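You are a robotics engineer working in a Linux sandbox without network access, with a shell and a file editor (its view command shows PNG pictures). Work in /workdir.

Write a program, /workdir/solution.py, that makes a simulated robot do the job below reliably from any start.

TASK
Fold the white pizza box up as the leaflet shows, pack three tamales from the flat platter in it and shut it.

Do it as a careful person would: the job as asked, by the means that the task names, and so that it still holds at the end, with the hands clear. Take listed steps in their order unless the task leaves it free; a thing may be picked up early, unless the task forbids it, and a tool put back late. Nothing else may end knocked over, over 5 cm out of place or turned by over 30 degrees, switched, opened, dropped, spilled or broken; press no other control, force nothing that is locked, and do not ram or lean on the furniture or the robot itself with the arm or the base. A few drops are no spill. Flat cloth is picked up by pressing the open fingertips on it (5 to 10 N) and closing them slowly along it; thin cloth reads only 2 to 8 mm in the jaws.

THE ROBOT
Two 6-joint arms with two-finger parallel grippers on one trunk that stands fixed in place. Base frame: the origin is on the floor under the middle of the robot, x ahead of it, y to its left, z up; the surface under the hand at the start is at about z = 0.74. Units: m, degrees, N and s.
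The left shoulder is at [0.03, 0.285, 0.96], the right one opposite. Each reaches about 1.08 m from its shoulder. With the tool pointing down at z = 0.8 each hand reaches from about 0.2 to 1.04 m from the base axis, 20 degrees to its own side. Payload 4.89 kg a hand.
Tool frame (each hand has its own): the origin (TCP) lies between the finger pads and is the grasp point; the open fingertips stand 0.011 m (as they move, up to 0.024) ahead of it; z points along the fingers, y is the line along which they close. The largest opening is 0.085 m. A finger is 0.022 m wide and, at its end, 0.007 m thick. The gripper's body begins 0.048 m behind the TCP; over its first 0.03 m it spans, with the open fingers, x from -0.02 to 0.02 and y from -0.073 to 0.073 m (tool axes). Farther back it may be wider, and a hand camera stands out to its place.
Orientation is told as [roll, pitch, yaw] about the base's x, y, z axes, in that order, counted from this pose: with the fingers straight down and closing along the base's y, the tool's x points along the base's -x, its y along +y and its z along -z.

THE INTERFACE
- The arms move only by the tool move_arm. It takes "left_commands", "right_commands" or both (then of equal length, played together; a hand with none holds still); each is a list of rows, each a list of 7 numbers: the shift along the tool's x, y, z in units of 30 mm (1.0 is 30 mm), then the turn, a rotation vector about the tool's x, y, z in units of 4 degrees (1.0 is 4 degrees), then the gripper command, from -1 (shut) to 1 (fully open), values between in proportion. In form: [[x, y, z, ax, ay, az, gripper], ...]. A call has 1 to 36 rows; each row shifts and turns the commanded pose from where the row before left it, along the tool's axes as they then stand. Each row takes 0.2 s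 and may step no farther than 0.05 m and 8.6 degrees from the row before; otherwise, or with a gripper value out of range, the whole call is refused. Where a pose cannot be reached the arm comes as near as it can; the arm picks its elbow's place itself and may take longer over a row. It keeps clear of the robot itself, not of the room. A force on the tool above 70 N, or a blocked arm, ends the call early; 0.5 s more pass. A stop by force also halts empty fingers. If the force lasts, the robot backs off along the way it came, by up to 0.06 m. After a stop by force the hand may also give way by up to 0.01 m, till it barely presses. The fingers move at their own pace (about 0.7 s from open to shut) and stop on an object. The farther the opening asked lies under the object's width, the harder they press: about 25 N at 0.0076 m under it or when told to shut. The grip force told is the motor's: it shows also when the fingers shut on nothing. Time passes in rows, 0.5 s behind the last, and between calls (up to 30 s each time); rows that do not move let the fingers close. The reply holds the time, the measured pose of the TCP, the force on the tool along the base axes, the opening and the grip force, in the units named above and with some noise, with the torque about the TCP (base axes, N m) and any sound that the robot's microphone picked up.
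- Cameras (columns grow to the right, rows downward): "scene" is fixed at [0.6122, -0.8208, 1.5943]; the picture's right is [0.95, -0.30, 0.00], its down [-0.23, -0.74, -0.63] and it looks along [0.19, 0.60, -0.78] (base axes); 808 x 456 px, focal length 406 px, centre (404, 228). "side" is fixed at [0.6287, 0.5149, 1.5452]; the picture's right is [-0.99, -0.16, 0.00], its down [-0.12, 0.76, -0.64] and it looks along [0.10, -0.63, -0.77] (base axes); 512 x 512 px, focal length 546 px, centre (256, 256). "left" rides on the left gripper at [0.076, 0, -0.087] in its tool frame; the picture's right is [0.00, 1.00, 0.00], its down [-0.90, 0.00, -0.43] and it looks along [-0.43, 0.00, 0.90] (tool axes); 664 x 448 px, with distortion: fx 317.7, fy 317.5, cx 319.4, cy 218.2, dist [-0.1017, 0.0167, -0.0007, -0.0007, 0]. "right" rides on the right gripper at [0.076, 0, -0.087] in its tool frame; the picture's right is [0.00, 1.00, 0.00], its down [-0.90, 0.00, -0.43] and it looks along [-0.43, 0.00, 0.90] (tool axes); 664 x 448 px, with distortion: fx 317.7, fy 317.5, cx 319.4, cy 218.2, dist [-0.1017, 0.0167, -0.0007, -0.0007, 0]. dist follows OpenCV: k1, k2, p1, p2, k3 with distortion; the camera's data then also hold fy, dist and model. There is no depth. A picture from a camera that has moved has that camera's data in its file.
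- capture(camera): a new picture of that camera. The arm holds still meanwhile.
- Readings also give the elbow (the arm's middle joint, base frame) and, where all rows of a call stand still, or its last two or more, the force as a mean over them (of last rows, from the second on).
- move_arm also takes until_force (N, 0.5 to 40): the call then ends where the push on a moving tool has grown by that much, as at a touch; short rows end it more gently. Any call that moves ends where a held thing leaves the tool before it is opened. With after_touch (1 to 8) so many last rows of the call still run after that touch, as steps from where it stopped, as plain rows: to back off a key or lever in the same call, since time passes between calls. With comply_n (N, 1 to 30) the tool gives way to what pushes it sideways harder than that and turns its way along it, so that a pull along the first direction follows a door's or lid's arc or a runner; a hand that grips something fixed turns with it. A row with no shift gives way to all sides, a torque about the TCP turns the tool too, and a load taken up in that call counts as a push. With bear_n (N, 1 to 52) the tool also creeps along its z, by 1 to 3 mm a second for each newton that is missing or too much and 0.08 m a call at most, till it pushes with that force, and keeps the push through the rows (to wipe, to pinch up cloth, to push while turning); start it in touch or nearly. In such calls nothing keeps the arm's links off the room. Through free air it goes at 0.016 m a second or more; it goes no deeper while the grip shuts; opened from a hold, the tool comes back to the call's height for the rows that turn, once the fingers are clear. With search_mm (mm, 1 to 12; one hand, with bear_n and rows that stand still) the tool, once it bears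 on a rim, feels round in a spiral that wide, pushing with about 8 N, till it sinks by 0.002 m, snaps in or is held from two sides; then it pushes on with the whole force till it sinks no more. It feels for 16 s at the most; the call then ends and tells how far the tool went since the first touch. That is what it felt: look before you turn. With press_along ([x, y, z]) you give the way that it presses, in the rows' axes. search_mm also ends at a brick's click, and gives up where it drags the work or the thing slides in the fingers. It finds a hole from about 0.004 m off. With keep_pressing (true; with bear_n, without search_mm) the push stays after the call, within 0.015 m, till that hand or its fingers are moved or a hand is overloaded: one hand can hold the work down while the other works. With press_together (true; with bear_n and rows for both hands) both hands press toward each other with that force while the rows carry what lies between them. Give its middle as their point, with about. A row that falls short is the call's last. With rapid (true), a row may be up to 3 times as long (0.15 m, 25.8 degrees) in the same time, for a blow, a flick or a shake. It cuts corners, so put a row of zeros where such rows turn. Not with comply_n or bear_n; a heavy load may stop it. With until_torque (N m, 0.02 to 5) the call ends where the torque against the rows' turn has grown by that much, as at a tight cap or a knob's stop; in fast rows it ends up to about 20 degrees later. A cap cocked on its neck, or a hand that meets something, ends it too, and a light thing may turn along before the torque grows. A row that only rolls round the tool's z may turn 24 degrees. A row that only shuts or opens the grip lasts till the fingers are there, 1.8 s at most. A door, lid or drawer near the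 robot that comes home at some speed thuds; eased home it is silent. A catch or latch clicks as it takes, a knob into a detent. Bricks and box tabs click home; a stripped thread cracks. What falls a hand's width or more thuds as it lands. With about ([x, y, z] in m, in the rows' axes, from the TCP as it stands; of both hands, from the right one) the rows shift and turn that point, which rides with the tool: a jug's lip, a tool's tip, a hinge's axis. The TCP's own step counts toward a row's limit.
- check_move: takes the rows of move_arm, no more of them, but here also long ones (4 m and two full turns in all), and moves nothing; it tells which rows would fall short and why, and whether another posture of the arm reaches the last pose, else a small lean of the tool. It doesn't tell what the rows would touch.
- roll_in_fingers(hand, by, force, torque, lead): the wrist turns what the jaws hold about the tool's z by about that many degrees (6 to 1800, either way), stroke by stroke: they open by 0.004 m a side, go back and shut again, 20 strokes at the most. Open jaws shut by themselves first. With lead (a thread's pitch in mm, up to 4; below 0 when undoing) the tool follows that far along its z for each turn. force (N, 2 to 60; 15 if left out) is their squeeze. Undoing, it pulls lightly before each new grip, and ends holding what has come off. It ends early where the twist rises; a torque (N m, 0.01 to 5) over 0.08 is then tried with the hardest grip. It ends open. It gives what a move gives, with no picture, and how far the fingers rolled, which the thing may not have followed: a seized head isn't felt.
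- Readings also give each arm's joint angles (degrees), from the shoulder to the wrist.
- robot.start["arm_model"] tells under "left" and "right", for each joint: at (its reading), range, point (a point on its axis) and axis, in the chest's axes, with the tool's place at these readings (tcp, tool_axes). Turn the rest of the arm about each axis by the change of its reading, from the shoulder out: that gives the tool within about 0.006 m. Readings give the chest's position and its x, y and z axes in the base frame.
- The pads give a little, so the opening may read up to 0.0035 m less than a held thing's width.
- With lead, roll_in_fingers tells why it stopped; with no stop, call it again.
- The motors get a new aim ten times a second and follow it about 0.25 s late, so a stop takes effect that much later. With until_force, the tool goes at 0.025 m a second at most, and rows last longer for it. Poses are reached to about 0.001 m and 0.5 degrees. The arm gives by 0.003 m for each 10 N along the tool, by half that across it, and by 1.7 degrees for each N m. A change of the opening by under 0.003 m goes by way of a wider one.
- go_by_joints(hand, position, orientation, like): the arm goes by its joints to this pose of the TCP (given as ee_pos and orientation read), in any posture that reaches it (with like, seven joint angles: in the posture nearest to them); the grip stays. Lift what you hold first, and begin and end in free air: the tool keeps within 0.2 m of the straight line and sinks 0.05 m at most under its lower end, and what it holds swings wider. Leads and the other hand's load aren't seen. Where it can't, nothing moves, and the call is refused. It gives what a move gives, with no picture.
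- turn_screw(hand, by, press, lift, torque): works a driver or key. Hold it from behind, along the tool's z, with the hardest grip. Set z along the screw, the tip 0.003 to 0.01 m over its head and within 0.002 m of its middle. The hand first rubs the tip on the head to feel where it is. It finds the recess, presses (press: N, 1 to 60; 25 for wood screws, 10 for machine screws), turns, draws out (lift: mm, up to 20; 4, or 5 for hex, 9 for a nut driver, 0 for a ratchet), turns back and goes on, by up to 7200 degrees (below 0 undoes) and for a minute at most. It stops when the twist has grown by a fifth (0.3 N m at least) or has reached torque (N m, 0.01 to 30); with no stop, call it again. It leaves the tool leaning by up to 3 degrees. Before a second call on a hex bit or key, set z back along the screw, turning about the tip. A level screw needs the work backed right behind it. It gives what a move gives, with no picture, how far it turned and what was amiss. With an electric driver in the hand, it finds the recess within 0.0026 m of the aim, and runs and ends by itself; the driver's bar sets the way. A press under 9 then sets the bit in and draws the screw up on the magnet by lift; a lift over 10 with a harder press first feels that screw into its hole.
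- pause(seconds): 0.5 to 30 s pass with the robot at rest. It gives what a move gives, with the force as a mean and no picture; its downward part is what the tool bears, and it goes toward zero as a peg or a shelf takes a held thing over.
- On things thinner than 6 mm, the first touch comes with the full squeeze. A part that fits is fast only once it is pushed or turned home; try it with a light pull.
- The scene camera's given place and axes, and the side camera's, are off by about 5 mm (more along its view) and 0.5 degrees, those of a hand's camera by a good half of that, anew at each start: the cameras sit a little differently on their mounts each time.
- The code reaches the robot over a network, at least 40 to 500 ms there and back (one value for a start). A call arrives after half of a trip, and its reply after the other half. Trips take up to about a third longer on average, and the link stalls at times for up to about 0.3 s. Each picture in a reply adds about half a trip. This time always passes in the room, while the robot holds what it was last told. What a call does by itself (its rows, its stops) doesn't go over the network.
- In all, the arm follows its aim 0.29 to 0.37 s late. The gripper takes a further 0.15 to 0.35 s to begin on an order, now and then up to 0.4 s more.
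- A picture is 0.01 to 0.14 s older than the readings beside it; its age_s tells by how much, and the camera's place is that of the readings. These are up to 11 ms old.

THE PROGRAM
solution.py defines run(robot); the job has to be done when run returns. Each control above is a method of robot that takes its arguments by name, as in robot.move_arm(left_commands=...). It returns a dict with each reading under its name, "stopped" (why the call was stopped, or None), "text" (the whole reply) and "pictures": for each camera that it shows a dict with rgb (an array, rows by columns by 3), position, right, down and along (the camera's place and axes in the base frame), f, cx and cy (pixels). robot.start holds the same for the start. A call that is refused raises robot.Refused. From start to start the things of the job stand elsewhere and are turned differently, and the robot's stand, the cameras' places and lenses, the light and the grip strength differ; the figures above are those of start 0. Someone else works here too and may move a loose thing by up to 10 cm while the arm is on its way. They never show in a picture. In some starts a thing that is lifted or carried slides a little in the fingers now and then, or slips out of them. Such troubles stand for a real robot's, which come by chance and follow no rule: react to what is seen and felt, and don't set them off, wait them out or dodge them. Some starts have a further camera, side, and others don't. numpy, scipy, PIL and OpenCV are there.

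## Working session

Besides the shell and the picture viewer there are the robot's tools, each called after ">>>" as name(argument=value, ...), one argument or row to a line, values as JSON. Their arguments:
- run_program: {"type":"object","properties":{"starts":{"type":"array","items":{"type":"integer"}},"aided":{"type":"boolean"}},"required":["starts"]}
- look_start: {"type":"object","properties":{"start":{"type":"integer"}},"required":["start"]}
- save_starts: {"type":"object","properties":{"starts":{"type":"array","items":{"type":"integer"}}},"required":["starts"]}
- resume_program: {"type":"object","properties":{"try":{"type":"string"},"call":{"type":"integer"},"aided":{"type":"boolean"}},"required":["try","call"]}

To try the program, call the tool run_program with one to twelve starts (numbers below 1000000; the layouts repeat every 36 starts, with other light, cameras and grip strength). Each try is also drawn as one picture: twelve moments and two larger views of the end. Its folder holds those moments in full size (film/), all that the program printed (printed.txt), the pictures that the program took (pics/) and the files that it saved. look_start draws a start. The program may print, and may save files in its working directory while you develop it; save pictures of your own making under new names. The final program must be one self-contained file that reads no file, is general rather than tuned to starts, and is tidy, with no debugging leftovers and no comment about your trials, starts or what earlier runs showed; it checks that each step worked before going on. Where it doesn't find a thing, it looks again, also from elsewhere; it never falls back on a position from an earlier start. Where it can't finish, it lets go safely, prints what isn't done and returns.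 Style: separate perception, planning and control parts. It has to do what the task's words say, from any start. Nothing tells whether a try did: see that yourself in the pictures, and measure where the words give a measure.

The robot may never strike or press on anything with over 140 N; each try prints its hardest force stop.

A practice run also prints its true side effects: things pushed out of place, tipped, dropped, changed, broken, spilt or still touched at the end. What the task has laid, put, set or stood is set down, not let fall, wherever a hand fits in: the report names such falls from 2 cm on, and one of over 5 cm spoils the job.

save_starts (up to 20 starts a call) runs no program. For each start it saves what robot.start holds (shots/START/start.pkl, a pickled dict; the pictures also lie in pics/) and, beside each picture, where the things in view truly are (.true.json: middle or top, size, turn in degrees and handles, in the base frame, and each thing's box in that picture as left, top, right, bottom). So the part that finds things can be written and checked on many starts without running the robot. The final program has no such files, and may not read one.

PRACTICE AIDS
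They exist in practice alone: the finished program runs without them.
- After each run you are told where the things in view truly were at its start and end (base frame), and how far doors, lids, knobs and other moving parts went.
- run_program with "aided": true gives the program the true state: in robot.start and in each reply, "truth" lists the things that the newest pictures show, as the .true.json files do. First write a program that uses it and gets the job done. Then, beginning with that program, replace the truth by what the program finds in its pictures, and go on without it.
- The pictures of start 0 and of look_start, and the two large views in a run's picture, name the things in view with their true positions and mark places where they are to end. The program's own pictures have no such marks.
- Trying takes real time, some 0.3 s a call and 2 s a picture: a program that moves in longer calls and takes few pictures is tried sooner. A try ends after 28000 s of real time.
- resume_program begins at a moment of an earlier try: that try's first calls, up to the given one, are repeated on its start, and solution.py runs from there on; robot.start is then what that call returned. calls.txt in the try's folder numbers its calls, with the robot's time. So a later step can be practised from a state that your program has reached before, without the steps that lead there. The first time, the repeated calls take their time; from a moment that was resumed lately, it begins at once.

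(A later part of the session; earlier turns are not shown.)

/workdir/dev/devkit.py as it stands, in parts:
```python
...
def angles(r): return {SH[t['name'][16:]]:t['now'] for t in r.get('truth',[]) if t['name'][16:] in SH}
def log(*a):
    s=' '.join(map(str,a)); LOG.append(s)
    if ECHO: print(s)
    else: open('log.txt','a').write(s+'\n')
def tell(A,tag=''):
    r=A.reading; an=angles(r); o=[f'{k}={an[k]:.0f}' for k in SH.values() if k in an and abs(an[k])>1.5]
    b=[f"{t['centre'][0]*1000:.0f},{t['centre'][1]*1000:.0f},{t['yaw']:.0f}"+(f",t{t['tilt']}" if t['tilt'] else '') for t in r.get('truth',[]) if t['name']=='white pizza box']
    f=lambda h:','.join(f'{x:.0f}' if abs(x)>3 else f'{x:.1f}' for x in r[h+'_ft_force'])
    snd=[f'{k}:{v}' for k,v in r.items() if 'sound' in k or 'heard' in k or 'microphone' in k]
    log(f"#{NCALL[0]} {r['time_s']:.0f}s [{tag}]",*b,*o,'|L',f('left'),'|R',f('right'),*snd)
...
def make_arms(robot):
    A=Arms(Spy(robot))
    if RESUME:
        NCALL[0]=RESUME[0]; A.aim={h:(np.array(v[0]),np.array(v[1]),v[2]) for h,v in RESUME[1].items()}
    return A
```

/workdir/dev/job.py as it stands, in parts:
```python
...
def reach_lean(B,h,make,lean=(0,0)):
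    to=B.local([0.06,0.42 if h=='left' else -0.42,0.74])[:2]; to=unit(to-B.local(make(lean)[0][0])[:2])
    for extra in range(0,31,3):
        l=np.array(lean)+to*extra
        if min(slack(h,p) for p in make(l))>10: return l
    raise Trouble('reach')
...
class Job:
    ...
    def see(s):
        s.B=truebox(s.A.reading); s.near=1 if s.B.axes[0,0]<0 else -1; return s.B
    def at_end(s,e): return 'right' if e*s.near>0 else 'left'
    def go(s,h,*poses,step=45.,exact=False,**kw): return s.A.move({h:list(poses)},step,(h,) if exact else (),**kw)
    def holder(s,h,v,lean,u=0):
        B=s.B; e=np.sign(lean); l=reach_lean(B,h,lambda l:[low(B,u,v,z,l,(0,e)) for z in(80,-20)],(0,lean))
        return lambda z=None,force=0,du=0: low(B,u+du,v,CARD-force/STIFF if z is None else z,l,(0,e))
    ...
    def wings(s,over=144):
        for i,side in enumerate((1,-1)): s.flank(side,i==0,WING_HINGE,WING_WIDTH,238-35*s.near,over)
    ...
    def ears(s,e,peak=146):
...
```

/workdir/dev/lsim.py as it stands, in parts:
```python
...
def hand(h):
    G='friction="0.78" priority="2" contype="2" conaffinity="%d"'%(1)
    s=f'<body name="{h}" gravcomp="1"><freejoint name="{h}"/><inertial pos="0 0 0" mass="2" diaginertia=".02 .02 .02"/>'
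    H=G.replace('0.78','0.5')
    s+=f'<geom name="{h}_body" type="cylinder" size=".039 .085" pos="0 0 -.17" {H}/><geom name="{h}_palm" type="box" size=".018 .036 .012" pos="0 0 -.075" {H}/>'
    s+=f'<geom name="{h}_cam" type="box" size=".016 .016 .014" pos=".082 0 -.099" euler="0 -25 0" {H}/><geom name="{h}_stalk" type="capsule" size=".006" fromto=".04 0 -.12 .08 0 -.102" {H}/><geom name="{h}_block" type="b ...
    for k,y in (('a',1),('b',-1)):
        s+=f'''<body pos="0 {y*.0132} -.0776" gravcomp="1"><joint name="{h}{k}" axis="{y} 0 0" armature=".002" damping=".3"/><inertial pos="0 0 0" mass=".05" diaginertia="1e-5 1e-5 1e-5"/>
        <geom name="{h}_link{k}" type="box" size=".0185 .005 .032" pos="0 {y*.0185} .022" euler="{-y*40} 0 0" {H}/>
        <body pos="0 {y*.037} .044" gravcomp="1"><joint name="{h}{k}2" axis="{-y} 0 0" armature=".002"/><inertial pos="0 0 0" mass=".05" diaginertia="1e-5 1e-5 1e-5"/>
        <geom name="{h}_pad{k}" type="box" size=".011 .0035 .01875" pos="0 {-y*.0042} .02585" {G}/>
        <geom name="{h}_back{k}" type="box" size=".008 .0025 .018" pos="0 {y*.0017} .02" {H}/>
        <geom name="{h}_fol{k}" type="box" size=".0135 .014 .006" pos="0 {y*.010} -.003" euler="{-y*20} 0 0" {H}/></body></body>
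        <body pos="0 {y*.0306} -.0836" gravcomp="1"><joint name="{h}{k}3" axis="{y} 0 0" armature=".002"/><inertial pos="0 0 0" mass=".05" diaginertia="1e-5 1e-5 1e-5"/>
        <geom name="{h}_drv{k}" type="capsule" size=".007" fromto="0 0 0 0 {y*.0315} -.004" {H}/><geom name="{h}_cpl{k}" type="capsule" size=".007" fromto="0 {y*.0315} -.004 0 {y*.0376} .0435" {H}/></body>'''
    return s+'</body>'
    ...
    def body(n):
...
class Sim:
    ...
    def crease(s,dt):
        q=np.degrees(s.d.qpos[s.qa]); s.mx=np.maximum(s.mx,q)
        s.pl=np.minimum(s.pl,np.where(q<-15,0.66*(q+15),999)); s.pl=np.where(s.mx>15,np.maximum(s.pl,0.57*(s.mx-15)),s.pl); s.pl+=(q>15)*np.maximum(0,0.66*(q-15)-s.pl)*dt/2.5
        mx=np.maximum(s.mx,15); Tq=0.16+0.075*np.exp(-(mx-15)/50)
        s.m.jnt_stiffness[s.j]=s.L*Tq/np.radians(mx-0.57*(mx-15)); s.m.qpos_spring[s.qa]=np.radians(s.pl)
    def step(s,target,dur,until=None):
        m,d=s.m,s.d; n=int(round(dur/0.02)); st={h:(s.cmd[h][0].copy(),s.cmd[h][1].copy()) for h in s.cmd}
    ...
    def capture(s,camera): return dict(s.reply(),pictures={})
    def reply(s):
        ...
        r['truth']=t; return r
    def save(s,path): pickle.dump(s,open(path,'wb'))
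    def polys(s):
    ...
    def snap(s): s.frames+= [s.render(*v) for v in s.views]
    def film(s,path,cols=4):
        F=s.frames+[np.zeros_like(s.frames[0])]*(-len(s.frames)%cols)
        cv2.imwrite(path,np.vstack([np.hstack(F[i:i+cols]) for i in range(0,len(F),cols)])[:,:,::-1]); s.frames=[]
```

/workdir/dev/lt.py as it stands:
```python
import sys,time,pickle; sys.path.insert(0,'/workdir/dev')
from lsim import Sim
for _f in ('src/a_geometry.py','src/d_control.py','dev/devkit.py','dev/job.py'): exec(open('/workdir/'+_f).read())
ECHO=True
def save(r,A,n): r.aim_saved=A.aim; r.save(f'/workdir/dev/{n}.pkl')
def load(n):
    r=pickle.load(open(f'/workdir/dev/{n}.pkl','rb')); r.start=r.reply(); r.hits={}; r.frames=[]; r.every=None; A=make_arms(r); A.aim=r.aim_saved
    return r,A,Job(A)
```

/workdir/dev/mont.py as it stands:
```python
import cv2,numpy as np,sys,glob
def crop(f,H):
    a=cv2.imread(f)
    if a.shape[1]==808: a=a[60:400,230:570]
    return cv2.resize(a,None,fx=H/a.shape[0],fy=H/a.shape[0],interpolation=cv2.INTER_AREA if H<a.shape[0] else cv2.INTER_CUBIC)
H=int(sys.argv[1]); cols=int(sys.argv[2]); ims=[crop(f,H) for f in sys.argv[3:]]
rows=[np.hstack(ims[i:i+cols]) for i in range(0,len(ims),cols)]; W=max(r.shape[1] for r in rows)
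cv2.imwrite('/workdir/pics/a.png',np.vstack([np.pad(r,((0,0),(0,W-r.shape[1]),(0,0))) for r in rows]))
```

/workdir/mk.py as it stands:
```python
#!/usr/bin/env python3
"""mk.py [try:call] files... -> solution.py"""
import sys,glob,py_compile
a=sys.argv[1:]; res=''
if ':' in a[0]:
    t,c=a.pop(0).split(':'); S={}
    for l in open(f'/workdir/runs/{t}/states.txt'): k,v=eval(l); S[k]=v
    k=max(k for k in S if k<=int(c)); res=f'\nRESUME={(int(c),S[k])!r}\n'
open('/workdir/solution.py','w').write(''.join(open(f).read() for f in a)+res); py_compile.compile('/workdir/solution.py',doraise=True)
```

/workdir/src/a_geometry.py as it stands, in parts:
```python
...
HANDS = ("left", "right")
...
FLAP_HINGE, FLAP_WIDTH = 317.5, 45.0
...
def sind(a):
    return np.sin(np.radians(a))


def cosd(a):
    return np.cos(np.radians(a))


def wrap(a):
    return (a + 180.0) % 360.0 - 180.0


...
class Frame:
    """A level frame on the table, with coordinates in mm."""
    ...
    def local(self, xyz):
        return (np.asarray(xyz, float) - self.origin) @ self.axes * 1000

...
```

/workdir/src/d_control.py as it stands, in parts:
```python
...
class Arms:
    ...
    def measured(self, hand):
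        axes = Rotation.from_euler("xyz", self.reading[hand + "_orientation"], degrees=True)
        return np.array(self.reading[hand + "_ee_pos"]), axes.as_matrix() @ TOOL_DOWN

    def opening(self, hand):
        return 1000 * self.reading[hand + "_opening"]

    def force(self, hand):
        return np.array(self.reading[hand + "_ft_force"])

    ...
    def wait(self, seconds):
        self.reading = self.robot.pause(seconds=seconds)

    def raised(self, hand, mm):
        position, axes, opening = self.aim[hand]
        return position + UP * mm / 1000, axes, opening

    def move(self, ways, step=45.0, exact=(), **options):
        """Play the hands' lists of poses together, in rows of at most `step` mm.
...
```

View /workdir/pics/a.png

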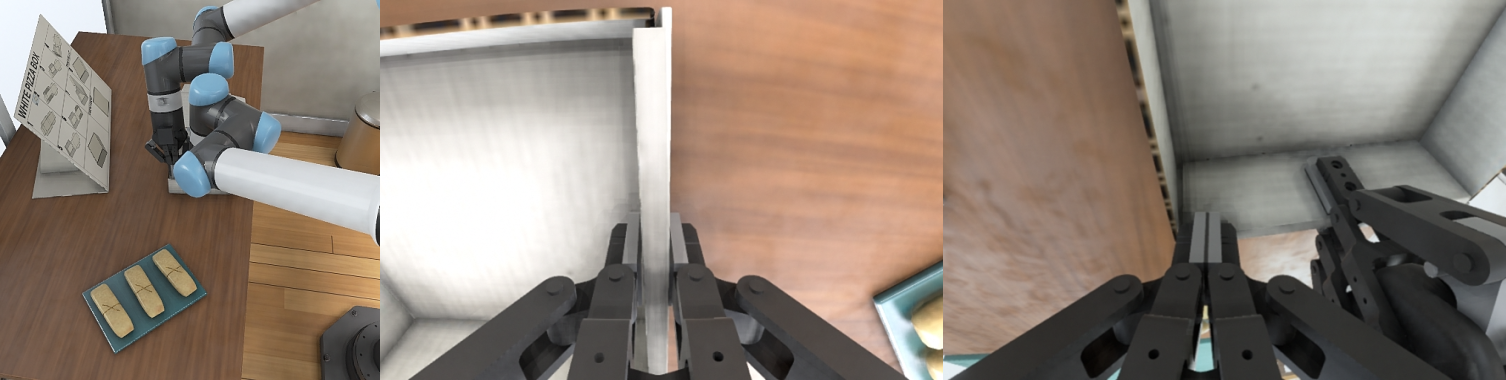

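```bash
cd /workdir && python3 - <<'E'
s=open('dev/lsim.py').read()
s=s.replace("""G='friction="0.78" priority="2" contype="2" conaffinity="%d"'%(1)""","""G='friction="0.78" priority="2" contype="%d" conaffinity="%d"'%((2,5) if h=='left' else (4,3))""")
s=s.replace("s.m.qpos_spring[s.qa]=np.radians(s.pl)","s.m.qpos_spring[s.qa]=np.radians(s.pl)\n        for n in getattr(s,'locked',()): j=s.m.joint(n); j.stiffness[0]=3; j.qpos_spring[0]=np.pi/2")
s=s.replace("    def save(s,path)","""    def lock_front(s):
        s.locked=['right side','left side','right front ear','left front ear','front wall','wall top','inner wall']
        for n in s.locked: s.d.joint(n).qpos[0]=np.pi/2
        for n in('right back ear','left back ear'): s.d.joint(n).qpos[0]=1.4; i=s.names.index(n); s.mx[i]=150; s.pl[i]=79
        s.step({},0.3); s.start=s.reply()
    def save(s,path)""")
open('dev/lsim.py','w').write(s)
s=open('dev/job.py').read()
s+='''    def flap(s,over=170,hold=4):
        A=s.A; B=s.see(); W=FLAP_WIDTH; push,hd=s.at_end(1),s.at_end(-1); H=s.holder(hd,215,-28)
        P=lambda d,z: s.B.hand(0,FLAP_HINGE+d+11,z,camera=(0,1))
        A.move({push:[P(W+7,80),P(W+7,12)],hd:[H(80),H(12)]}); s.go(hd,H(2),H(force=33),step=5,exact=True)
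        r=W-7.5
        for k in range(4):
            s.see(); s.go(push,P(W+7,12),step=30); s.go(push,P(W+4,-1),step=3.5)
            s.go(push,P(r,-1),*[P(r*cosd(a),-.5+r*sind(a)) for a in range(7,57,7)],step=3); tell(A,'lift')
            ok=np.linalg.norm(A.force(push))>2
            s.go(push,P(W-12,W-7),P(W+10,28),P(W+6,3),step=25); tell(A,'rel')
            if ok: break
        s.see(); tip=30; rr=32; arc=lambda b:P(rr*cosd(b)+1.5*sind(b),1.5+rr*sind(b)-1.5*cosd(b))
        s.go(push,*[P(W*cosd(a)+1.5*sind(a),np.clip(W*sind(a)-15,3,tip)) for a in range(20,91,10)],*[arc(b) for b in np.linspace(90,over,9)[1:]])
        A.wait(hold); tell(A,'held')
        s.go(push,*[arc(b) for b in (150,130,110,90,70) if b<over],P(34,40),P(44,80)); tell(A,'rel')
        s.go(hd,H(8),H(80))
    def lid_up(s):
        A=s.A; B=s.see(); push,hd=s.at_end(1),s.at_end(-1); cam=(s.near,0)
        G=lambda w,z: B.hand(0,-88.2,z,camera=cam,opening=w)
        fl=angles(A.reading)['FL']
        def C(t,w,up=0):
            d=np.array([cosd(t),sind(t)]); n=np.array([-sind(t),cosd(t)]); p=np.array([91.6,1.5])+d*224.5+n*(18+up)
            return B.hand(0,*p,(0,-min(t,35)),cam,w)
        A.move({hd:[G(40,90),G(40,25),G(0,25),G(0,25),G(0,25)],push:[C(0,50,70),C(0,50),C(0,0),C(0,0),C(0,0)]}); tell(A,f'grip {A.opening(push):.1f}')
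        s.go(push,*[C(t,0) for t in range(5,56,5)],step=15); tell(A,'lifted')
        s.go(push,*[C(t,0) for t in range(50,29,-5)],C(30,60),C(30,60),C(30,60),C(30,60),C(30,60,50),step=30); tell(A,'rel')
    def lid_over(s,upto=60):
        A=s.A; B=s.see(); push,hd=s.at_end(1),s.at_end(-1); cam=(s.near,0)
        P=lambda v,z: B.hand(0,v+7,z,camera=cam)
        s.go(push,P(310,190),P(335,150),P(335,50))
        s.go(push,*[P(91.6+227*cosd(a),227*sind(a)-20) for a in range(20,91,7)],step=30); tell(A,'back up')
        s.L=lambda t,rho=150:P(91.6-rho*sind(t)+1.5*cosd(t),54.5+rho*cosd(t)+1.5*sind(t))
        s.go(push,*[s.L(t) for t in range(0,41,5)],step=20); tell(A,'lid40')
        G=lambda w,z,v=-88.2: B.hand(0,v,z,camera=cam,opening=w)
        s.go(hd,G(30,25),G(30,25),G(30,25),G(30,62,-92),G(30,70,-200))
        for t0 in (40,55,70,80):
            s.go(push,*[s.L(t) for t in np.arange(t0+2.5,{40:55,55:70,70:80,80:90}[t0]+.1,2.5)],step=8); tell(A,f'lid{t0}+')
'''
open('dev/job.py','w').write(s)
E
cat > dev/t6.py <<'E'
exec(open('/workdir/dev/lt.py').read())
r=Sim(c=(0.70,-0.12),yaw=180,edge=0.574); r.lock_front(); A=make_arms(r); J=Job(A)
J.wings(155); save(r,A,'s5'); J.flap(172); save(r,A,'s6'); print(r.hits); r.hits={}
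r.views=[(-20,15,(0,90,110),0.75)]; r.every=2.5
J.lid_up(); J.lid_over(); print(r.hits); J.go('right',A.raised('right',120),step=10); tell(A); r.snap(); r.frames=r.frames[-12:]; r.film('pics/a.png')
E
python3 dev/t6.py | sed 's/RS=90 LS=90 RF=90 LF=90//; s/FW=90 WT=90 IW=90//'
```

```text
#2 6s [down] 700,-120,180  RB=80 LB=80  |L 0.6,1.0,32 |R 0.0,0.0,0.0
#3 11s [lift] 700,-120,-180  RB=80 LB=80  RW=57 |L 11,0.6,33 |R -10,0.1,8
#4 12s [rel] 700,-120,-180  RB=80 LB=80  RW=25 |L -1.7,2.3,21 |R 0.0,0.0,0.0
#6 21s [held] 699,-121,-179  RB=80 LB=80  RW=148 |L 1.7,0.6,21 |R -2.0,-1.5,4
#7 23s [rel] 699,-121,-179  RB=80 LB=80  RW=91 |L 1.7,0.6,21 |R 0.0,0.0,0.0
#9 27s [down] 699,-121,-179  RB=80 LB=80  RW=89 |L -5,2.5,33 |R 0.6,0.1,2.2
#10 32s [lift] 699,-121,-179  RB=79 LB=79  RW=88 LW=55 |L -14,1.1,33 |R 14,0.1,13
#11 34s [rel] 700,-121,-179  RB=79 LB=79  RW=88 LW=23 |L -2.0,0.6,20 |R 0.0,0.0,0.0
#13 42s [held] 700,-121,-179  RB=79 LB=79  RW=87 LW=152 |L -2.2,-0.2,19 |R 2.8,2.0,3
#14 44s [rel] 700,-121,-179  RB=79 LB=79  RW=87 LW=93 |L -2.1,-0.2,20 |R 0.0,0.0,0.0
#20 58s [lift] 700,-120,-179  RB=79 LB=79  RW=87 LW=90 FL=53 |L -0.3,6,33 |R -0.4,-12,9
#21 59s [rel] 700,-120,-179  RB=79 LB=79  RW=87 LW=90 FL=22 |L -0.3,6,33 |R 0.0,0.0,0.0
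#23 67s [held] 700,-120,-179  RB=79 LB=79  RW=87 LW=89 FL=169 |L -0.2,5,33 |R -0.5,-4,3
#24 69s [rel] 700,-120,-179  RB=79 LB=79  RW=86 LW=89 FL=104 |L -0.2,5,33 |R 0.0,0.0,0.0
{}
#26 74s [grip 2.8] 700,-120,-179  RB=79 LB=79  RW=86 LW=89 FL=90 |L 0.1,1.7,6 |R 0.0,-2.3,1.5
#27 79s [lifted] 700,-121,-179,t2  RB=79 LB=79 FW=91 WT=90 IW=90 BW=14 LID=48 RW=86 LW=89 FL=60 |L -0.2,1.7,5 |R 0.5,-0.5,-2.3
#28 82s [rel] 700,-121,-179  RB=79 LB=79  LID=17 RW=86 LW=89 FL=95 |L -0.1,-0.0,5 |R 0.0,0.0,0.0
#30 87s [back up] 700,-121,-179  RB=79 LB=79  LID=17 RW=86 LW=89 FL=104 |L 0.1,0.0,4 |R 0.0,0.0,0.0
#31 90s [lid40] 700,-120,-179,t1  RB=79 LB=79  BW=-2 LID=17 RW=86 LW=89 FL=103 |L -0.1,6,3 |R -0.2,-7,3
#33 94s [lid40+] 700,-106,-179  RB=79 LB=79  LID=16 RW=86 LW=89 FL=102 |L 0.0,0.0,0.0 |R 0.0,0.0,0.0
#34 95s [lid55+] 700,-106,-179  RB=79 LB=79  LID=16 RW=86 LW=89 FL=101 |L 0.0,0.0,0.0 |R 0.0,0.0,0.0
#35 97s [lid70+] 700,-106,-179  RB=79 LB=79  LID=16 RW=86 LW=89 FL=101 |L 0.0,0.0,0.0 |R 0.0,0.0,0.0
#36 98s [lid80+] 700,-106,-179  RB=79 LB=79  LID=16 RW=86 LW=89 FL=101 |L 0.0,0.0,0.0 |R 0.0,0.0,0.0
{('right_backa', 'lid flap0'): np.float64(0.8), ('right_drva', 'left_body'): np.float64(3.4), ('left_body', 'right_drva'): np.float64(3.4), ('right_cpla', 'left_body'): np.float64(3.4), ('left_body', 'right_cpla'): np.float64(3.4)}
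#37 101s [] 700,-106,-179  RB=79 LB=79  LID=16 RW=86 LW=89 FL=100 |L 0.0,0.0,0.0 |R 0.0,0.0,0.0
```

View /workdir/pics/a.png

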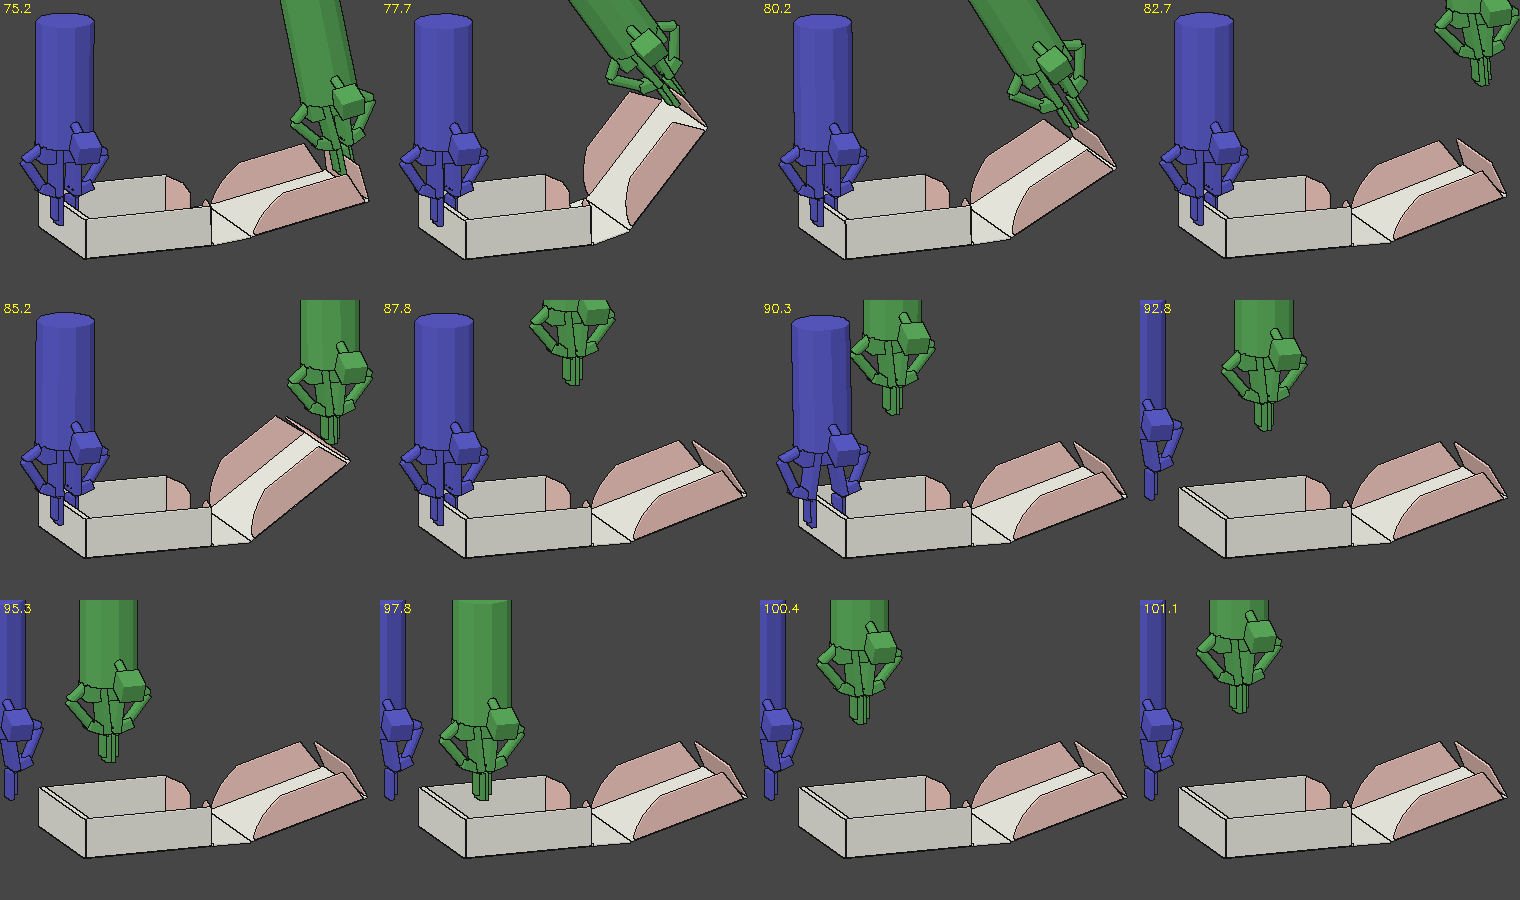

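```bash
cd /workdir && python3 - <<'E'
s=open('dev/job.py').read()
s=s[:s.index("    def lid_up(s):")]
s+='''    def lid_up(s):
        A=s.A; B=s.see(); push,hd=s.at_end(1),s.at_end(-1); cam=(s.near,0)
        G=lambda w,z: B.hand(0,-88.2,z,camera=cam,opening=w)
        def C(t,w,up=0):
            d=np.array([cosd(t),sind(t)]); a=0.75*t; p=np.array([91.6,1.5])+d*(226+min(2.5,t/4))+np.array([-sind(a),cosd(a)])*(22+up)
            return B.hand(0,*p,(0,-a),cam,w)
        A.move({hd:[G(40,90),G(40,28)],push:[C(0,50,70),C(0,50)]},exact=HANDS); A.move({hd:[G(0,28)]*4,push:[C(0,0)]*4}); tell(A,f'grip {A.opening(push):.1f}')
        s.go(push,*[C(t,0) for t in range(5,56,5)],step=8); tell(A,'lifted')
        s.go(push,*[C(t,0) for t in range(50,29,-5)],C(30,60),C(30,60),C(30,60),C(30,60),C(30,60,50),step=30); tell(A,'rel')
    def on_lid(s,bw,lid,rho,lean=40):
        t=bw+lid; n=np.array([sind(t),-cosd(t)])
        p=np.array([91.6,1.5])+53*np.array([cosd(bw),sind(bw)])+rho*np.array([cosd(t),sind(t)])+n*(1.5+11*abs(sind(t-90-(90-lean))))
        return s.B.hand(0,*p,(0,lean),(0,1))
    def lid_over(s,back=84):
        A=s.A; B=s.see(); push,hd=s.at_end(1),s.at_end(-1); cam=(s.near,0)
        P=lambda v,z: B.hand(0,v,z,(0,40),(0,1))
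        s.go(push,P(320,200),P(350,130),P(335,40))
        s.go(push,*[s.on_lid(a,0,150+a/9) for a in range(12,91,6)],step=25); tell(A,'back up')
        s.go(push,*[s.on_lid(90,t,160-t/4) for t in range(5,36,5)],step=15); tell(A,'lid35')
        G=lambda w,z,v=-88.2: B.hand(0,v,z,camera=cam,opening=w)
        s.go(hd,G(36,28),G(36,28),G(36,28),G(36,66,-92),G(36,70,-200))
        for t0,t1 in ((35,55),(55,70),(70,76),(76,82),(82,90)):
            s.go(push,*[s.on_lid(np.interp(t,(35,65,82,90),(90,back,back,90)),t+90-np.interp(t,(35,65,82,90),(90,back,back,90)),150) for t in np.arange(t0+2,t1+.1,2)],step=6); tell(A,f'lid{t1}')
'''
open('dev/job.py','w').write(s)
E
cat > dev/t6.py <<'E'
exec(open('/workdir/dev/lt.py').read())
r,A,J=load('s6'); r.m.body('base').mass[0]+=0.2
r.views=[(-20,15,(0,90,110),0.75)]; r.every=2.5
J.lid_up(); J.lid_over(); print(r.hits); J.go('right',A.raised('right',120),step=10); tell(A); r.snap(); r.frames=r.frames[-12:]; r.film('pics/a.png')
E
python3 dev/t6.py | sed 's/RS=90 LS=90 RF=90 LF=90//; s/FW=90 WT=90 IW=90//'
```

```text
#2 76s [grip 2.8] 700,-120,-179  RB=79 LB=79  RW=86 LW=89 FL=90 |L -0.4,-0.1,-1.2 |R 0.4,0.3,-0.2
#3 83s [lifted] 701,-122,-179,t4  RB=80 LB=80 FW=91 WT=90 IW=91 BW=16 LID=43 RW=86 LW=89 FL=69 |L 0.2,0.2,0.8 |R -0.2,0.0,-3
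#4 86s [rel] 700,-120,-179  RB=80 LB=80  LID=14 RW=86 LW=89 FL=95 |L 0.3,-0.6,-1.3 |R 0.0,0.0,0.0
#6 94s [back up] 700,-120,-179  RB=80 LB=80  LID=20 RW=86 LW=89 FL=103 |L 0.9,0.1,-1.1 |R 0.0,0.0,0.0
#7 96s [lid35] 700,-120,-179  RB=80 LB=80  LID=21 RW=86 LW=89 FL=102 |L 0.8,0.2,-1.2 |R 0.0,0.0,0.0
#9 100s [lid55] 700,-120,-179  RB=79 LB=79  LID=20 RW=86 LW=89 FL=101 |L 0.0,0.0,0.0 |R 0.0,0.0,0.0
#10 102s [lid70] 700,-120,-179  RB=79 LB=79  LID=20 RW=86 LW=89 FL=101 |L 0.0,0.0,0.0 |R 0.0,0.0,0.0
#11 104s [lid76] 700,-120,-179  RB=79 LB=79  LID=20 RW=86 LW=89 FL=101 |L 0.0,0.0,0.0 |R 0.0,0.0,0.0
#12 105s [lid82] 700,-120,-179  RB=79 LB=79  LID=20 RW=86 LW=89 FL=101 |L 0.0,0.0,0.0 |R 0.0,0.0,0.0
#13 106s [lid90] 700,-120,-179  RB=79 LB=79  LID=20 RW=86 LW=89 FL=100 |L 0.0,0.0,0.0 |R 0.0,0.0,0.0
{}
#14 109s [] 700,-120,-179  RB=79 LB=79  LID=20 RW=86 LW=89 FL=100 |L 0.0,0.0,0.0 |R 0.0,0.0,0.0
```

```bash
cd /workdir && sed -i 's/s.mx\[i\]=150; s.pl\[i\]=79/s.mx[i]=168; s.pl[i]=90/; s/s.d.joint(n).qpos\[0\]=1.4;/s.d.joint(n).qpos[0]=1.57;/' dev/lsim.py && sed -i "s/^r,A,J=load('s6');/r,A,J=load('s6'); r.lock_front();/" dev/t6.py && python3 dev/t6.py | sed 's/RS=90 LS=90 RF=90 LF=90//; s/FW=90 WT=90 IW=90//'
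```

```text
#2 76s [grip 2.8] 700,-120,-179  RB=90 LB=90  RW=86 LW=89 FL=90 |L -0.1,-0.7,-1.3 |R 0.1,0.4,-0.2
#3 83s [lifted] 701,-120,-179,t1  RB=90 LB=90 FW=91 WT=90 IW=90 BW=45 LID=10 RW=86 LW=89 FL=75 |L 0.5,0.2,-1.5 |R -0.3,-0.9,-0.6
#4 86s [rel] 700,-120,-179  RB=90 LB=90  BW=13 RW=86 LW=89 FL=95 |L 1.1,-0.0,-1.0 |R 0.0,0.0,0.0
#6 94s [back up] 700,-120,-179  RB=90 LB=90  BW=83 LID=9 RW=86 LW=89 FL=97 |L -1.2,0.9,-2.2 |R 0.4,-0.8,-0.4
#7 96s [lid35] 701,-120,-179  RB=90 LB=90  BW=91 LID=34 RW=86 LW=89 FL=98 |L -0.8,0.4,-1.2 |R 0.2,-0.5,1.4
#9 100s [lid55] 702,-119,-179  RB=90 LB=90  BW=91 LID=53 RW=88 LW=89 FL=98 |L 0.0,0.0,0.0 |R -0.1,0.0,1.6
#10 102s [lid70] 702,-119,-179  RB=90 LB=90  BW=91 LID=67 RW=88 LW=89 FL=98 |L 0.0,0.0,0.0 |R 0.5,0.3,1.4
#11 104s [lid76] 702,-119,-179  RB=90 LB=90  BW=91 LID=75 RW=88 LW=89 FL=98 |L 0.0,0.0,0.0 |R -0.6,0.3,1.3
#12 105s [lid82] 702,-119,-179  RB=90 LB=90  BW=91 LID=80 RW=88 LW=89 FL=99 |L 0.0,0.0,0.0 |R -0.5,-0.9,1.0
#13 106s [lid90] 702,-118,-179  RB=90 LB=90  BW=91 LID=89 RW=88 LW=89 FL=99 |L 0.0,0.0,0.0 |R -0.0,-0.8,1.1
{}
#14 109s [] 702,-118,-179  RB=90 LB=90  BW=55 LID=51 RW=88 LW=89 FL=99 |L 0.0,0.0,0.0 |R 0.0,0.0,0.0
```

View /workdir/pics/a.png

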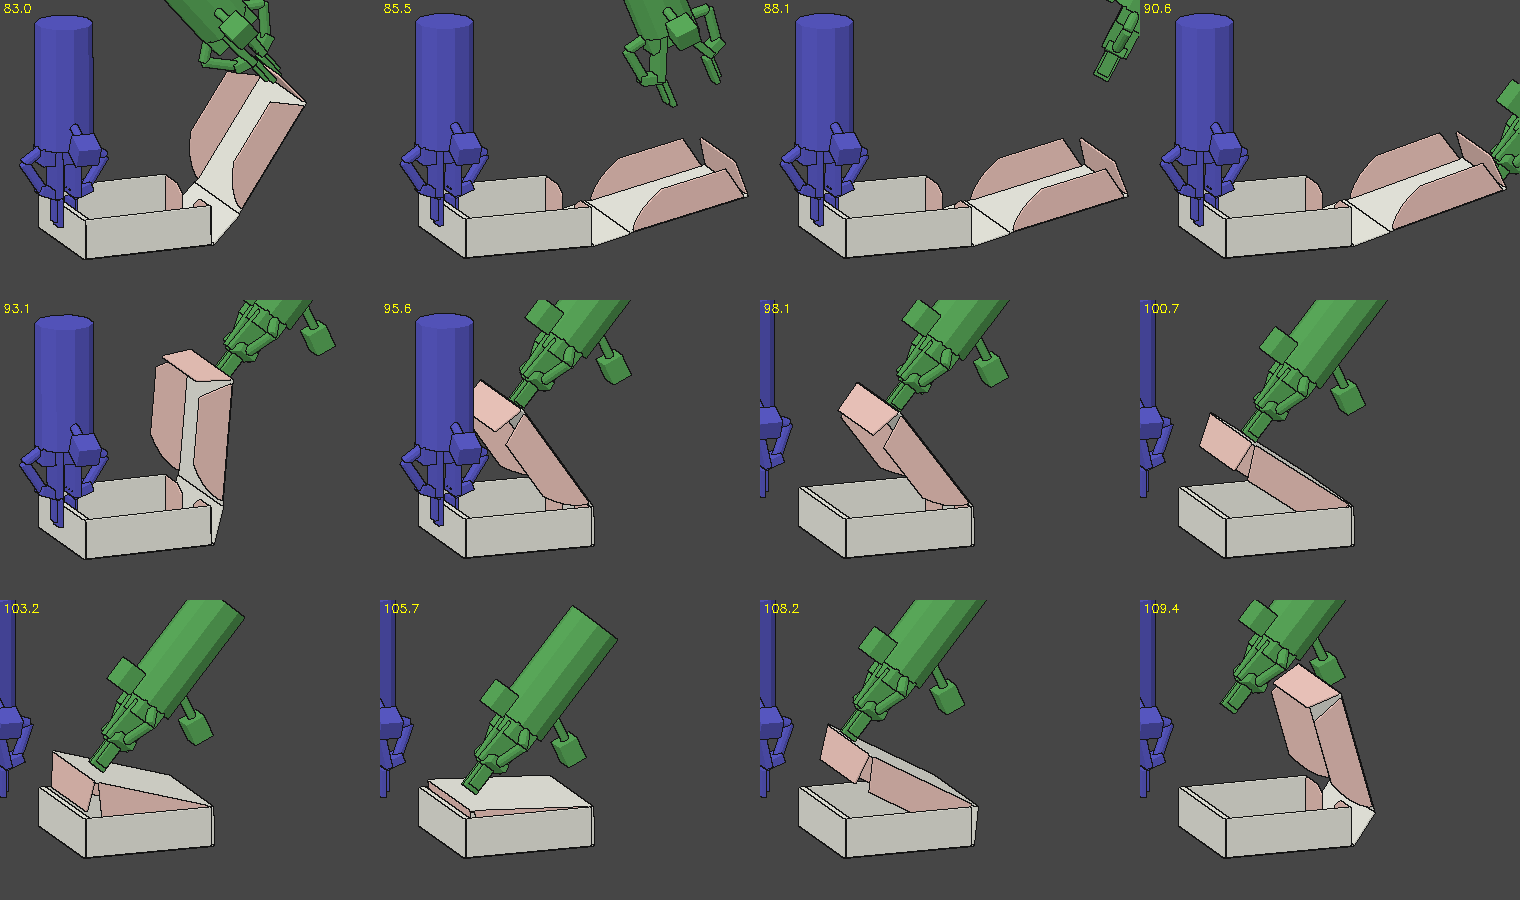

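```bash
cd /workdir && tail -3 runs/020_start0/calls.txt | cut -c1-200; cat >> dev/job.py <<'E'
    def carry(s,c,yaw):
        A=s.A; B=s.see(); hd=s.at_end(-1); cam=(s.near,0); G=lambda B,w,z: B.hand(0,-88.2,z,camera=cam,opening=w); N=Frame([*c,0.74],yaw)
        s.go(hd,G(B,40,110),G(B,40,28),exact=True); s.go(hd,*[G(B,0,28)]*4)
        s.go(hd,G(N,0,28),step=12,exact=True); s.go(hd,*[G(N,40,28)]*3,G(N,40,110)); tell(A,'carried')
    def pack(s,tams):
        A=s.A; h='left'
        for (c,yaw),v in zip(tams,(-42,10,62)):
            yaw=wrap(2*(yaw-180))/2+180; T=Frame([*c[:2],0.74],yaw)
            l=reach_lean(T,h,lambda l:[T.hand(0,0,z,l,(1,0),40) for z in (15,90)]); K=lambda z,w:T.hand(0,0,z,l,(1,0),w)
            s.go(h,K(110,60),K(50,60)); s.go(h,K(17,60),step=15,exact=True); s.go(h,*[(K(17,38)[0],K(17,38)[1],0)]*4); tell(A,f'grip {A.opening(h):.1f} {A.reading["left_grip_force"]}')
            s.go(h,A.raised(h,80),step=20); A.wait(1); tell(A,f'up {A.opening(h):.1f}')
            w=A.opening(h); B=s.see(); Q=lambda z,o:(*B.hand(0,v,z,l*s.near,(s.near,0),w)[:2],o)
            s.go(h,Q(95,0),step=30); s.go(h,Q(20,0),step=12,exact=True); t=s.go(h,Q(6,0),step=2,until_force=3); tell(A,f'down {t} {B.local(A.measured(h)[0]).round(1)} {A.reading["stopped"]}')
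            p,R,_=A.aim[h]; s.go(h,*[(p,R,w+7)]*4); s.go(h,A.raised(h,30),step=6); s.go(h,A.raised(h,70)); tell(A,'left')
            log([(s.B.local(t['centre']).round(0),t['yaw']) for t in A.reading['truth'] if t['name']=='tamale'])
E
cat > dev/e11.py <<'E'
def run(robot):
    A=make_arms(robot); J=Job(A)
    J.go('left',J.B.hand(0,-150,150,(0,-20),camera=(1,0)))
    J.ears(1,168); J.go('right',J.B.hand(0,200,120,(0,10),camera=(1,0)))
    J.carry((0.70,-0.13),180); J.wings(155); J.flap(172)
    J.go('right',J.B.hand(0,350,150,(0,10),camera=(0,1)))
    J.pack([((0.725,0.111),137),((0.78,0.162),131),((0.835,0.214),136)])
    J.lid_up(); J.lid_over()
    for r in (150,150): J.go('right',A.raised('right',-3),step=2); tell(A,'press')
    robot.capture(camera='scene')
    for d in (8,10,20,80): J.go('right',A.raised('right',d),step=10); tell(A,'off')
    A.wait(3); tell(A)
E
./mk.py 020_start0:68 src/a_geometry.py src/d_control.py dev/devkit.py dev/job.py dev/e11.py
```

```text
69 164.1 s move_arm
70 165.6 s move_arm
71 167.9 s move_arm
```

>>> resume_program(
  try="020_start0",
  call=68,
  aided=true,
)

```text
start 0: the program crashed; ended at 170 s after 3 calls; force stops 1, the hardest at 97 N; side effects: tamale box is still touched; tamale box front is still touched; tamale box inner is still touched; picture: runs/021_start0/film.png
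truly, at the start (base frame, m): white pizza box middle [0.751, -0.257, 0.741], turned -171.0 degrees; tamale middle [0.725, 0.111, 0.759], turned 137.0 degrees; white pizza box inside top [0.751, -0.258, 0.743], turned -171.0 degrees; tamale middle [0.835, 0.214, 0.759], turned 136.0 degrees; tamale middle [0.78, 0.162, 0.759], turned 131.0 degrees; white pizza box right side middle [0.639, -0.274, 0.741], turned to 0.0 degrees (shut 90.0, open 0.0); white pizza box right back ear middle [0.657, -0.39, 0.741], turned to 0.0 degrees (shut 90.0, open 0.0); white pizza box right front ear middle [0.621, -0.158, 0.741], turned to -0.0 degrees (shut 90.0, open 0.0); flat platter middle [0.78, 0.162, 0.744], turned 133.0 degrees; white pizza box back wall middle [0.769, -0.373, 0.741], turned to -0.0 degrees (shut 90.0, open 0.0); white pizza box front wall middle [0.733, -0.14, 0.741], turned to -0.0 degrees (shut 90.0, open 0.0); white pizza box right lid wing middle [0.685, -0.504, 0.741], turned to 0.0 degrees (shut 90.0, open 0.0); white pizza box wall top middle [0.728, -0.11, 0.741], turned to -0.0 degrees (shut 90.0, open 0.0); white pizza box inner wall middle [0.724, -0.081, 0.741], turned to -0.0 degrees (shut 90.0, open 0.0); white pizza box lid middle [0.786, -0.485, 0.741], turned to 0.0 degrees (shut 90.0, open 0.0); white pizza box left side middle [0.863, -0.239, 0.741], turned to 0.0 degrees (shut 90.0, open 0.0)
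truly, at the end (base frame, m): white pizza box middle [0.605, -0.142, 0.741], turned 91.0 degrees; tamale middle [0.725, 0.111, 0.759], turned 137.0 degrees; white pizza box inside top [0.604, -0.142, 0.743], turned 91.0 degrees; tamale middle [0.835, 0.214, 0.759], turned 136.0 degrees; tamale middle [0.78, 0.162, 0.759], turned 131.0 degrees; white pizza box inner wall middle [0.69, -0.141, 0.768], turned to 89.3 degrees (shut 90.0, open 0.0); white pizza box front wall middle [0.697, -0.141, 0.768], turned to 90.3 degrees (shut 90.0, open 0.0); white pizza box wall top middle [0.693, -0.141, 0.794], turned to 91.3 degrees (shut 90.0, open 0.0); white pizza box right front ear middle [0.693, -0.084, 0.768], turned to 89.8 degrees (shut 90.0, open 0.0); white pizza box left front ear middle [0.695, -0.198, 0.768], turned to 89.8 degrees (shut 90.0, open 0.0); white pizza box left back ear middle [0.512, -0.202, 0.768], turned to 77.4 degrees (shut 90.0, open 0.0); white pizza box left side middle [0.607, -0.229, 0.768], turned to 89.5 degrees (shut 90.0, open 0.0); white pizza box right back ear middle [0.511, -0.086, 0.768], turned to 79.5 degrees (shut 90.0, open 0.0); white pizza box back wall middle [0.487, -0.144, 0.74], turned to -3.6 degrees (shut 90.0, open 0.0); white pizza box right side middle [0.604, -0.055, 0.768], turned to 89.7 degrees (shut 90.0, open 0.0); white pizza box lid middle [0.375, -0.145, 0.73], turned to -2.1 degrees (shut 90.0, open 0.0)
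truly, parts that move: white pizza box right side turns from 90 (shut) to 0 (open) degrees: 0 at the start, 0 to 89.8 on the way, 89.7 at the end; white pizza box right back ear turns from 90 (shut) to 0 (open) degrees: 0 at the start, 0 to 80 on the way, 79.5 at the end; white pizza box right front ear turns from 90 (shut) to 0 (open) degrees: -0 at the start, -0 to 90 on the way, 89.8 at the end; white pizza box back wall turns from 90 (shut) to 0 (open) degrees: -0 at the start, -4.3 to 0.2 on the way, -3.6 at the end; white pizza box front wall turns from 90 (shut) to 0 (open) degrees: -0 at the start, -0 to 90.5 on the way, 90.3 at the end; white pizza box right lid wing turns from 90 (shut) to 0 (open) degrees: 0 at the start, 0 to 0.1 on the way, 0.1 at the end; white pizza box wall top turns from 90 (shut) to 0 (open) degrees: -0 at the start, -0 to 93.1 on the way, 91.3 at the end; white pizza box inner wall turns from 90 (shut) to 0 (open) degrees: -0 at the start, -0 to 121.4 on the way, 89.3 at the end
Traceback (most recent call last):
  File "solution.py", line 390, in run
    J.ears(1,168); J.go('right',J.B.hand(0,200,120,(0,10),camera=(1,0)))
    ~~~~~~^^^^^^^
  File "solution.py", line 304, in ears
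    A.move({hold:[H(80)],push:ws[:1]},exact=HANDS); s.go(hold,H(10),H(force=14),step=25)
                                                    ~~~~^^^^^^^^^^^^^^^^^^^^^^^^^^^^^^^^
  File "solution.py", line 258, in go
    def go(s,h,*poses,step=45.,exact=False,**kw): return s.A.move({h:list(poses)},step,(h,) if exact else (),**kw)
                                                         ~~~~~~~~^^^^^^^^^^^^^^^^^^^^^^^^^^^^^^^^^^^^^^^^^^^^^^^^^
  File "solution.py", line 220, in _m
    try: return _move(s,*a,**k)
                ~~~~~^^^^^^^^^^
  File "solution.py", line 146, in move
    raise Trouble(stopped)
<run_path>.Trouble: stopped in row 2 (left hand): the force on the tool passed its limit at 97 N (the readings are from after the stop); the commanded pose is now the measured one
```

```bash
cd /workdir && cat > lg.sh <<'E'
#!/bin/bash
sed -E 's/RS=(89|90) LS=(89|90) (RF=(89|90) )?(LF=(89|90) )?//; s/FW=(89|90) WT=(90|91|92) IW=(88|89|90) //' runs/$1/log.txt
E
chmod +x lg.sh; ./lg.sh 021_start0
```

```text
#71 {'stopped': 'stopped in row 2 (left hand): the force on the tool passed its limit at 97 N (the readings are from after the stop); the commanded pose is now the measured one', 'stops so far': '1, the hardest at 97 N', 'stopped in row 2 (left hand)': 'the force on the tool passed its limit at 97 N (the readings are from after the stop); the commanded pose is now the measured one'}
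```

```bash
cd /workdir && sed -i 's/robot.capture/A.robot.capture/g' dev/e11.py && ./mk.py 020_start0:71 src/a_geometry.py src/d_control.py dev/devkit.py dev/job.py dev/e11.py
```

```text
(no output)
```

>>> resume_program(
  try="020_start0",
  call=71,
  aided=true,
)

```text
start 0: the program crashed; ended at 178 s after 4 calls; force stops 0; side effects: tamale box is still touched; tamale box right side is still touched; picture: runs/022_start0/film.png
truly, at the start (base frame, m): white pizza box middle [0.751, -0.257, 0.741], turned -171.0 degrees; tamale middle [0.725, 0.111, 0.759], turned 137.0 degrees; white pizza box inside top [0.751, -0.258, 0.743], turned -171.0 degrees; tamale middle [0.835, 0.214, 0.759], turned 136.0 degrees; tamale middle [0.78, 0.162, 0.759], turned 131.0 degrees; white pizza box right side middle [0.639, -0.274, 0.741], turned to 0.0 degrees (shut 90.0, open 0.0); white pizza box right back ear middle [0.657, -0.39, 0.741], turned to 0.0 degrees (shut 90.0, open 0.0); white pizza box right front ear middle [0.621, -0.158, 0.741], turned to -0.0 degrees (shut 90.0, open 0.0); flat platter middle [0.78, 0.162, 0.744], turned 133.0 degrees; white pizza box back wall middle [0.769, -0.373, 0.741], turned to -0.0 degrees (shut 90.0, open 0.0); white pizza box front wall middle [0.733, -0.14, 0.741], turned to -0.0 degrees (shut 90.0, open 0.0); white pizza box right lid wing middle [0.685, -0.504, 0.741], turned to 0.0 degrees (shut 90.0, open 0.0); white pizza box wall top middle [0.728, -0.11, 0.741], turned to -0.0 degrees (shut 90.0, open 0.0); white pizza box inner wall middle [0.724, -0.081, 0.741], turned to -0.0 degrees (shut 90.0, open 0.0); white pizza box lid middle [0.786, -0.485, 0.741], turned to 0.0 degrees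 (shut 90.0, open 0.0); white pizza box left side middle [0.863, -0.239, 0.741], turned to 0.0 degrees (shut 90.0, open 0.0)
truly, at the end (base frame, m): white pizza box middle [0.759, -0.175, 0.741], turned -158.0 degrees; tamale middle [0.725, 0.111, 0.759], turned 137.0 degrees; white pizza box inside top [0.76, -0.177, 0.743], turned -158.0 degrees; tamale middle [0.835, 0.214, 0.759], turned 136.0 degrees; tamale middle [0.78, 0.162, 0.759], turned 131.0 degrees; white pizza box right side middle [0.679, -0.208, 0.768], turned to 89.3 degrees (shut 90.0, open 0.0); white pizza box right front ear middle [0.672, -0.115, 0.768], turned to 89.6 degrees (shut 90.0, open 0.0); white pizza box inner wall middle [0.727, -0.097, 0.768], turned to 89.0 degrees (shut 90.0, open 0.0); white pizza box front wall middle [0.724, -0.09, 0.768], turned to 89.5 degrees (shut 90.0, open 0.0); white pizza box wall top middle [0.725, -0.093, 0.795], turned to 90.2 degrees (shut 90.0, open 0.0); white pizza box right back ear middle [0.741, -0.283, 0.768], turned to 79.7 degrees (shut 90.0, open 0.0); white pizza box left side middle [0.839, -0.142, 0.768], turned to 89.7 degrees (shut 90.0, open 0.0); white pizza box back wall middle [0.804, -0.285, 0.741], turned to 0.1 degrees (shut 90.0, open 0.0); white pizza box left back ear middle [0.848, -0.241, 0.768], turned to 77.5 degrees (shut 90.0, open 0.0); white pizza box right lid wing middle [0.752, -0.431, 0.742], turned to 0.1 degrees (shut 90.0, open 0.0); white pizza box lid middle [0.846, -0.389, 0.742], turned to -0.1 degrees (shut 90.0, open 0.0)
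truly, parts that move: white pizza box right side turns from 90 (shut) to 0 (open) degrees: 0 at the start, 0 to 89.7 on the way, 89.3 at the end; white pizza box right back ear turns from 90 (shut) to 0 (open) degrees: 0 at the start, 0 to 79.9 on the way, 79.7 at the end; white pizza box right front ear turns from 90 (shut) to 0 (open) degrees: -0 at the start, -0 to 89.6 on the way, 89.6 at the end; white pizza box back wall turns from 90 (shut) to 0 (open) degrees: -0 at the start, -1.1 to 0.1 on the way, 0.1 at the end; white pizza box front wall turns from 90 (shut) to 0 (open) degrees: -0 at the start, -0 to 89.8 on the way, 89.5 at the end; white pizza box right lid wing turns from 90 (shut) to 0 (open) degrees: 0 at the start, 0 to 0.1 on the way, 0.1 at the end; white pizza box wall top turns from 90 (shut) to 0 (open) degrees: -0 at the start, -0 to 93.1 on the way, 90.2 at the end; white pizza box inner wall turns from 90 (shut) to 0 (open) degrees: -0 at the start, -0 to 89 on the way, 89 at the end
Traceback (most recent call last):
  File "solution.py", line 390, in run
    J.ears(1,168); J.go('right',J.B.hand(0,200,120,(0,10),camera=(1,0)))
    ~~~~~~^^^^^^^
  File "solution.py", line 305, in ears
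    s.go(push,*ws[:-5],*ws[-6:-5]*5,step=30); tell(A,'ear')
    ~~~~^^^^^^^^^^^^^^^^^^^^^^^^^^^^^^^^^^^^
  File "solution.py", line 258, in go
    def go(s,h,*poses,step=45.,exact=False,**kw): return s.A.move({h:list(poses)},step,(h,) if exact else (),**kw)
                                                         ~~~~~~~~^^^^^^^^^^^^^^^^^^^^^^^^^^^^^^^^^^^^^^^^^^^^^^^^^
  File "solution.py", line 220, in _m
    try: return _move(s,*a,**k)
                ~~~~~^^^^^^^^^^
  File "solution.py", line 139, in move
    self._check_reached(part)
    ~~~~~~~~~~~~~~~~~~~^^^^^^
  File "solution.py", line 155, in _check_reached
    raise Trouble(short[0])
<run_path>.Trouble: right hand out of reach, approached as far as the arm can: row 14 (row 14: the arm would meet the other arm; short by 0.015 m and 0.0 degrees)
```

```bash
cd /workdir && ./lg.sh 022_start0
```

```text
#75 {'right hand out of reach, approached as far as the arm can': 'row 14 (row 14: the arm would meet the other arm; short by 0.015 m and 0.0 degrees)'}
```

```bash
cd /workdir && ls runs/022_start0/film; tail -4 runs/022_start0/calls.txt; python3 dev/mont.py 340 4 $(ls runs/022_start0/film/*.png | tail -8)
```

```text
00_162s.png
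01_162s.png
02_162s.png
03_173s.png
04_173s.png
05_173s.png
06_173s.png
07_173s.png
08_173s.png
09_178s.png
10_178s.png
11_178s.png
72 168.6 s move_arm
73 173.1 s move_arm
74 174.6 s move_arm
75 178.1 s move_arm
```

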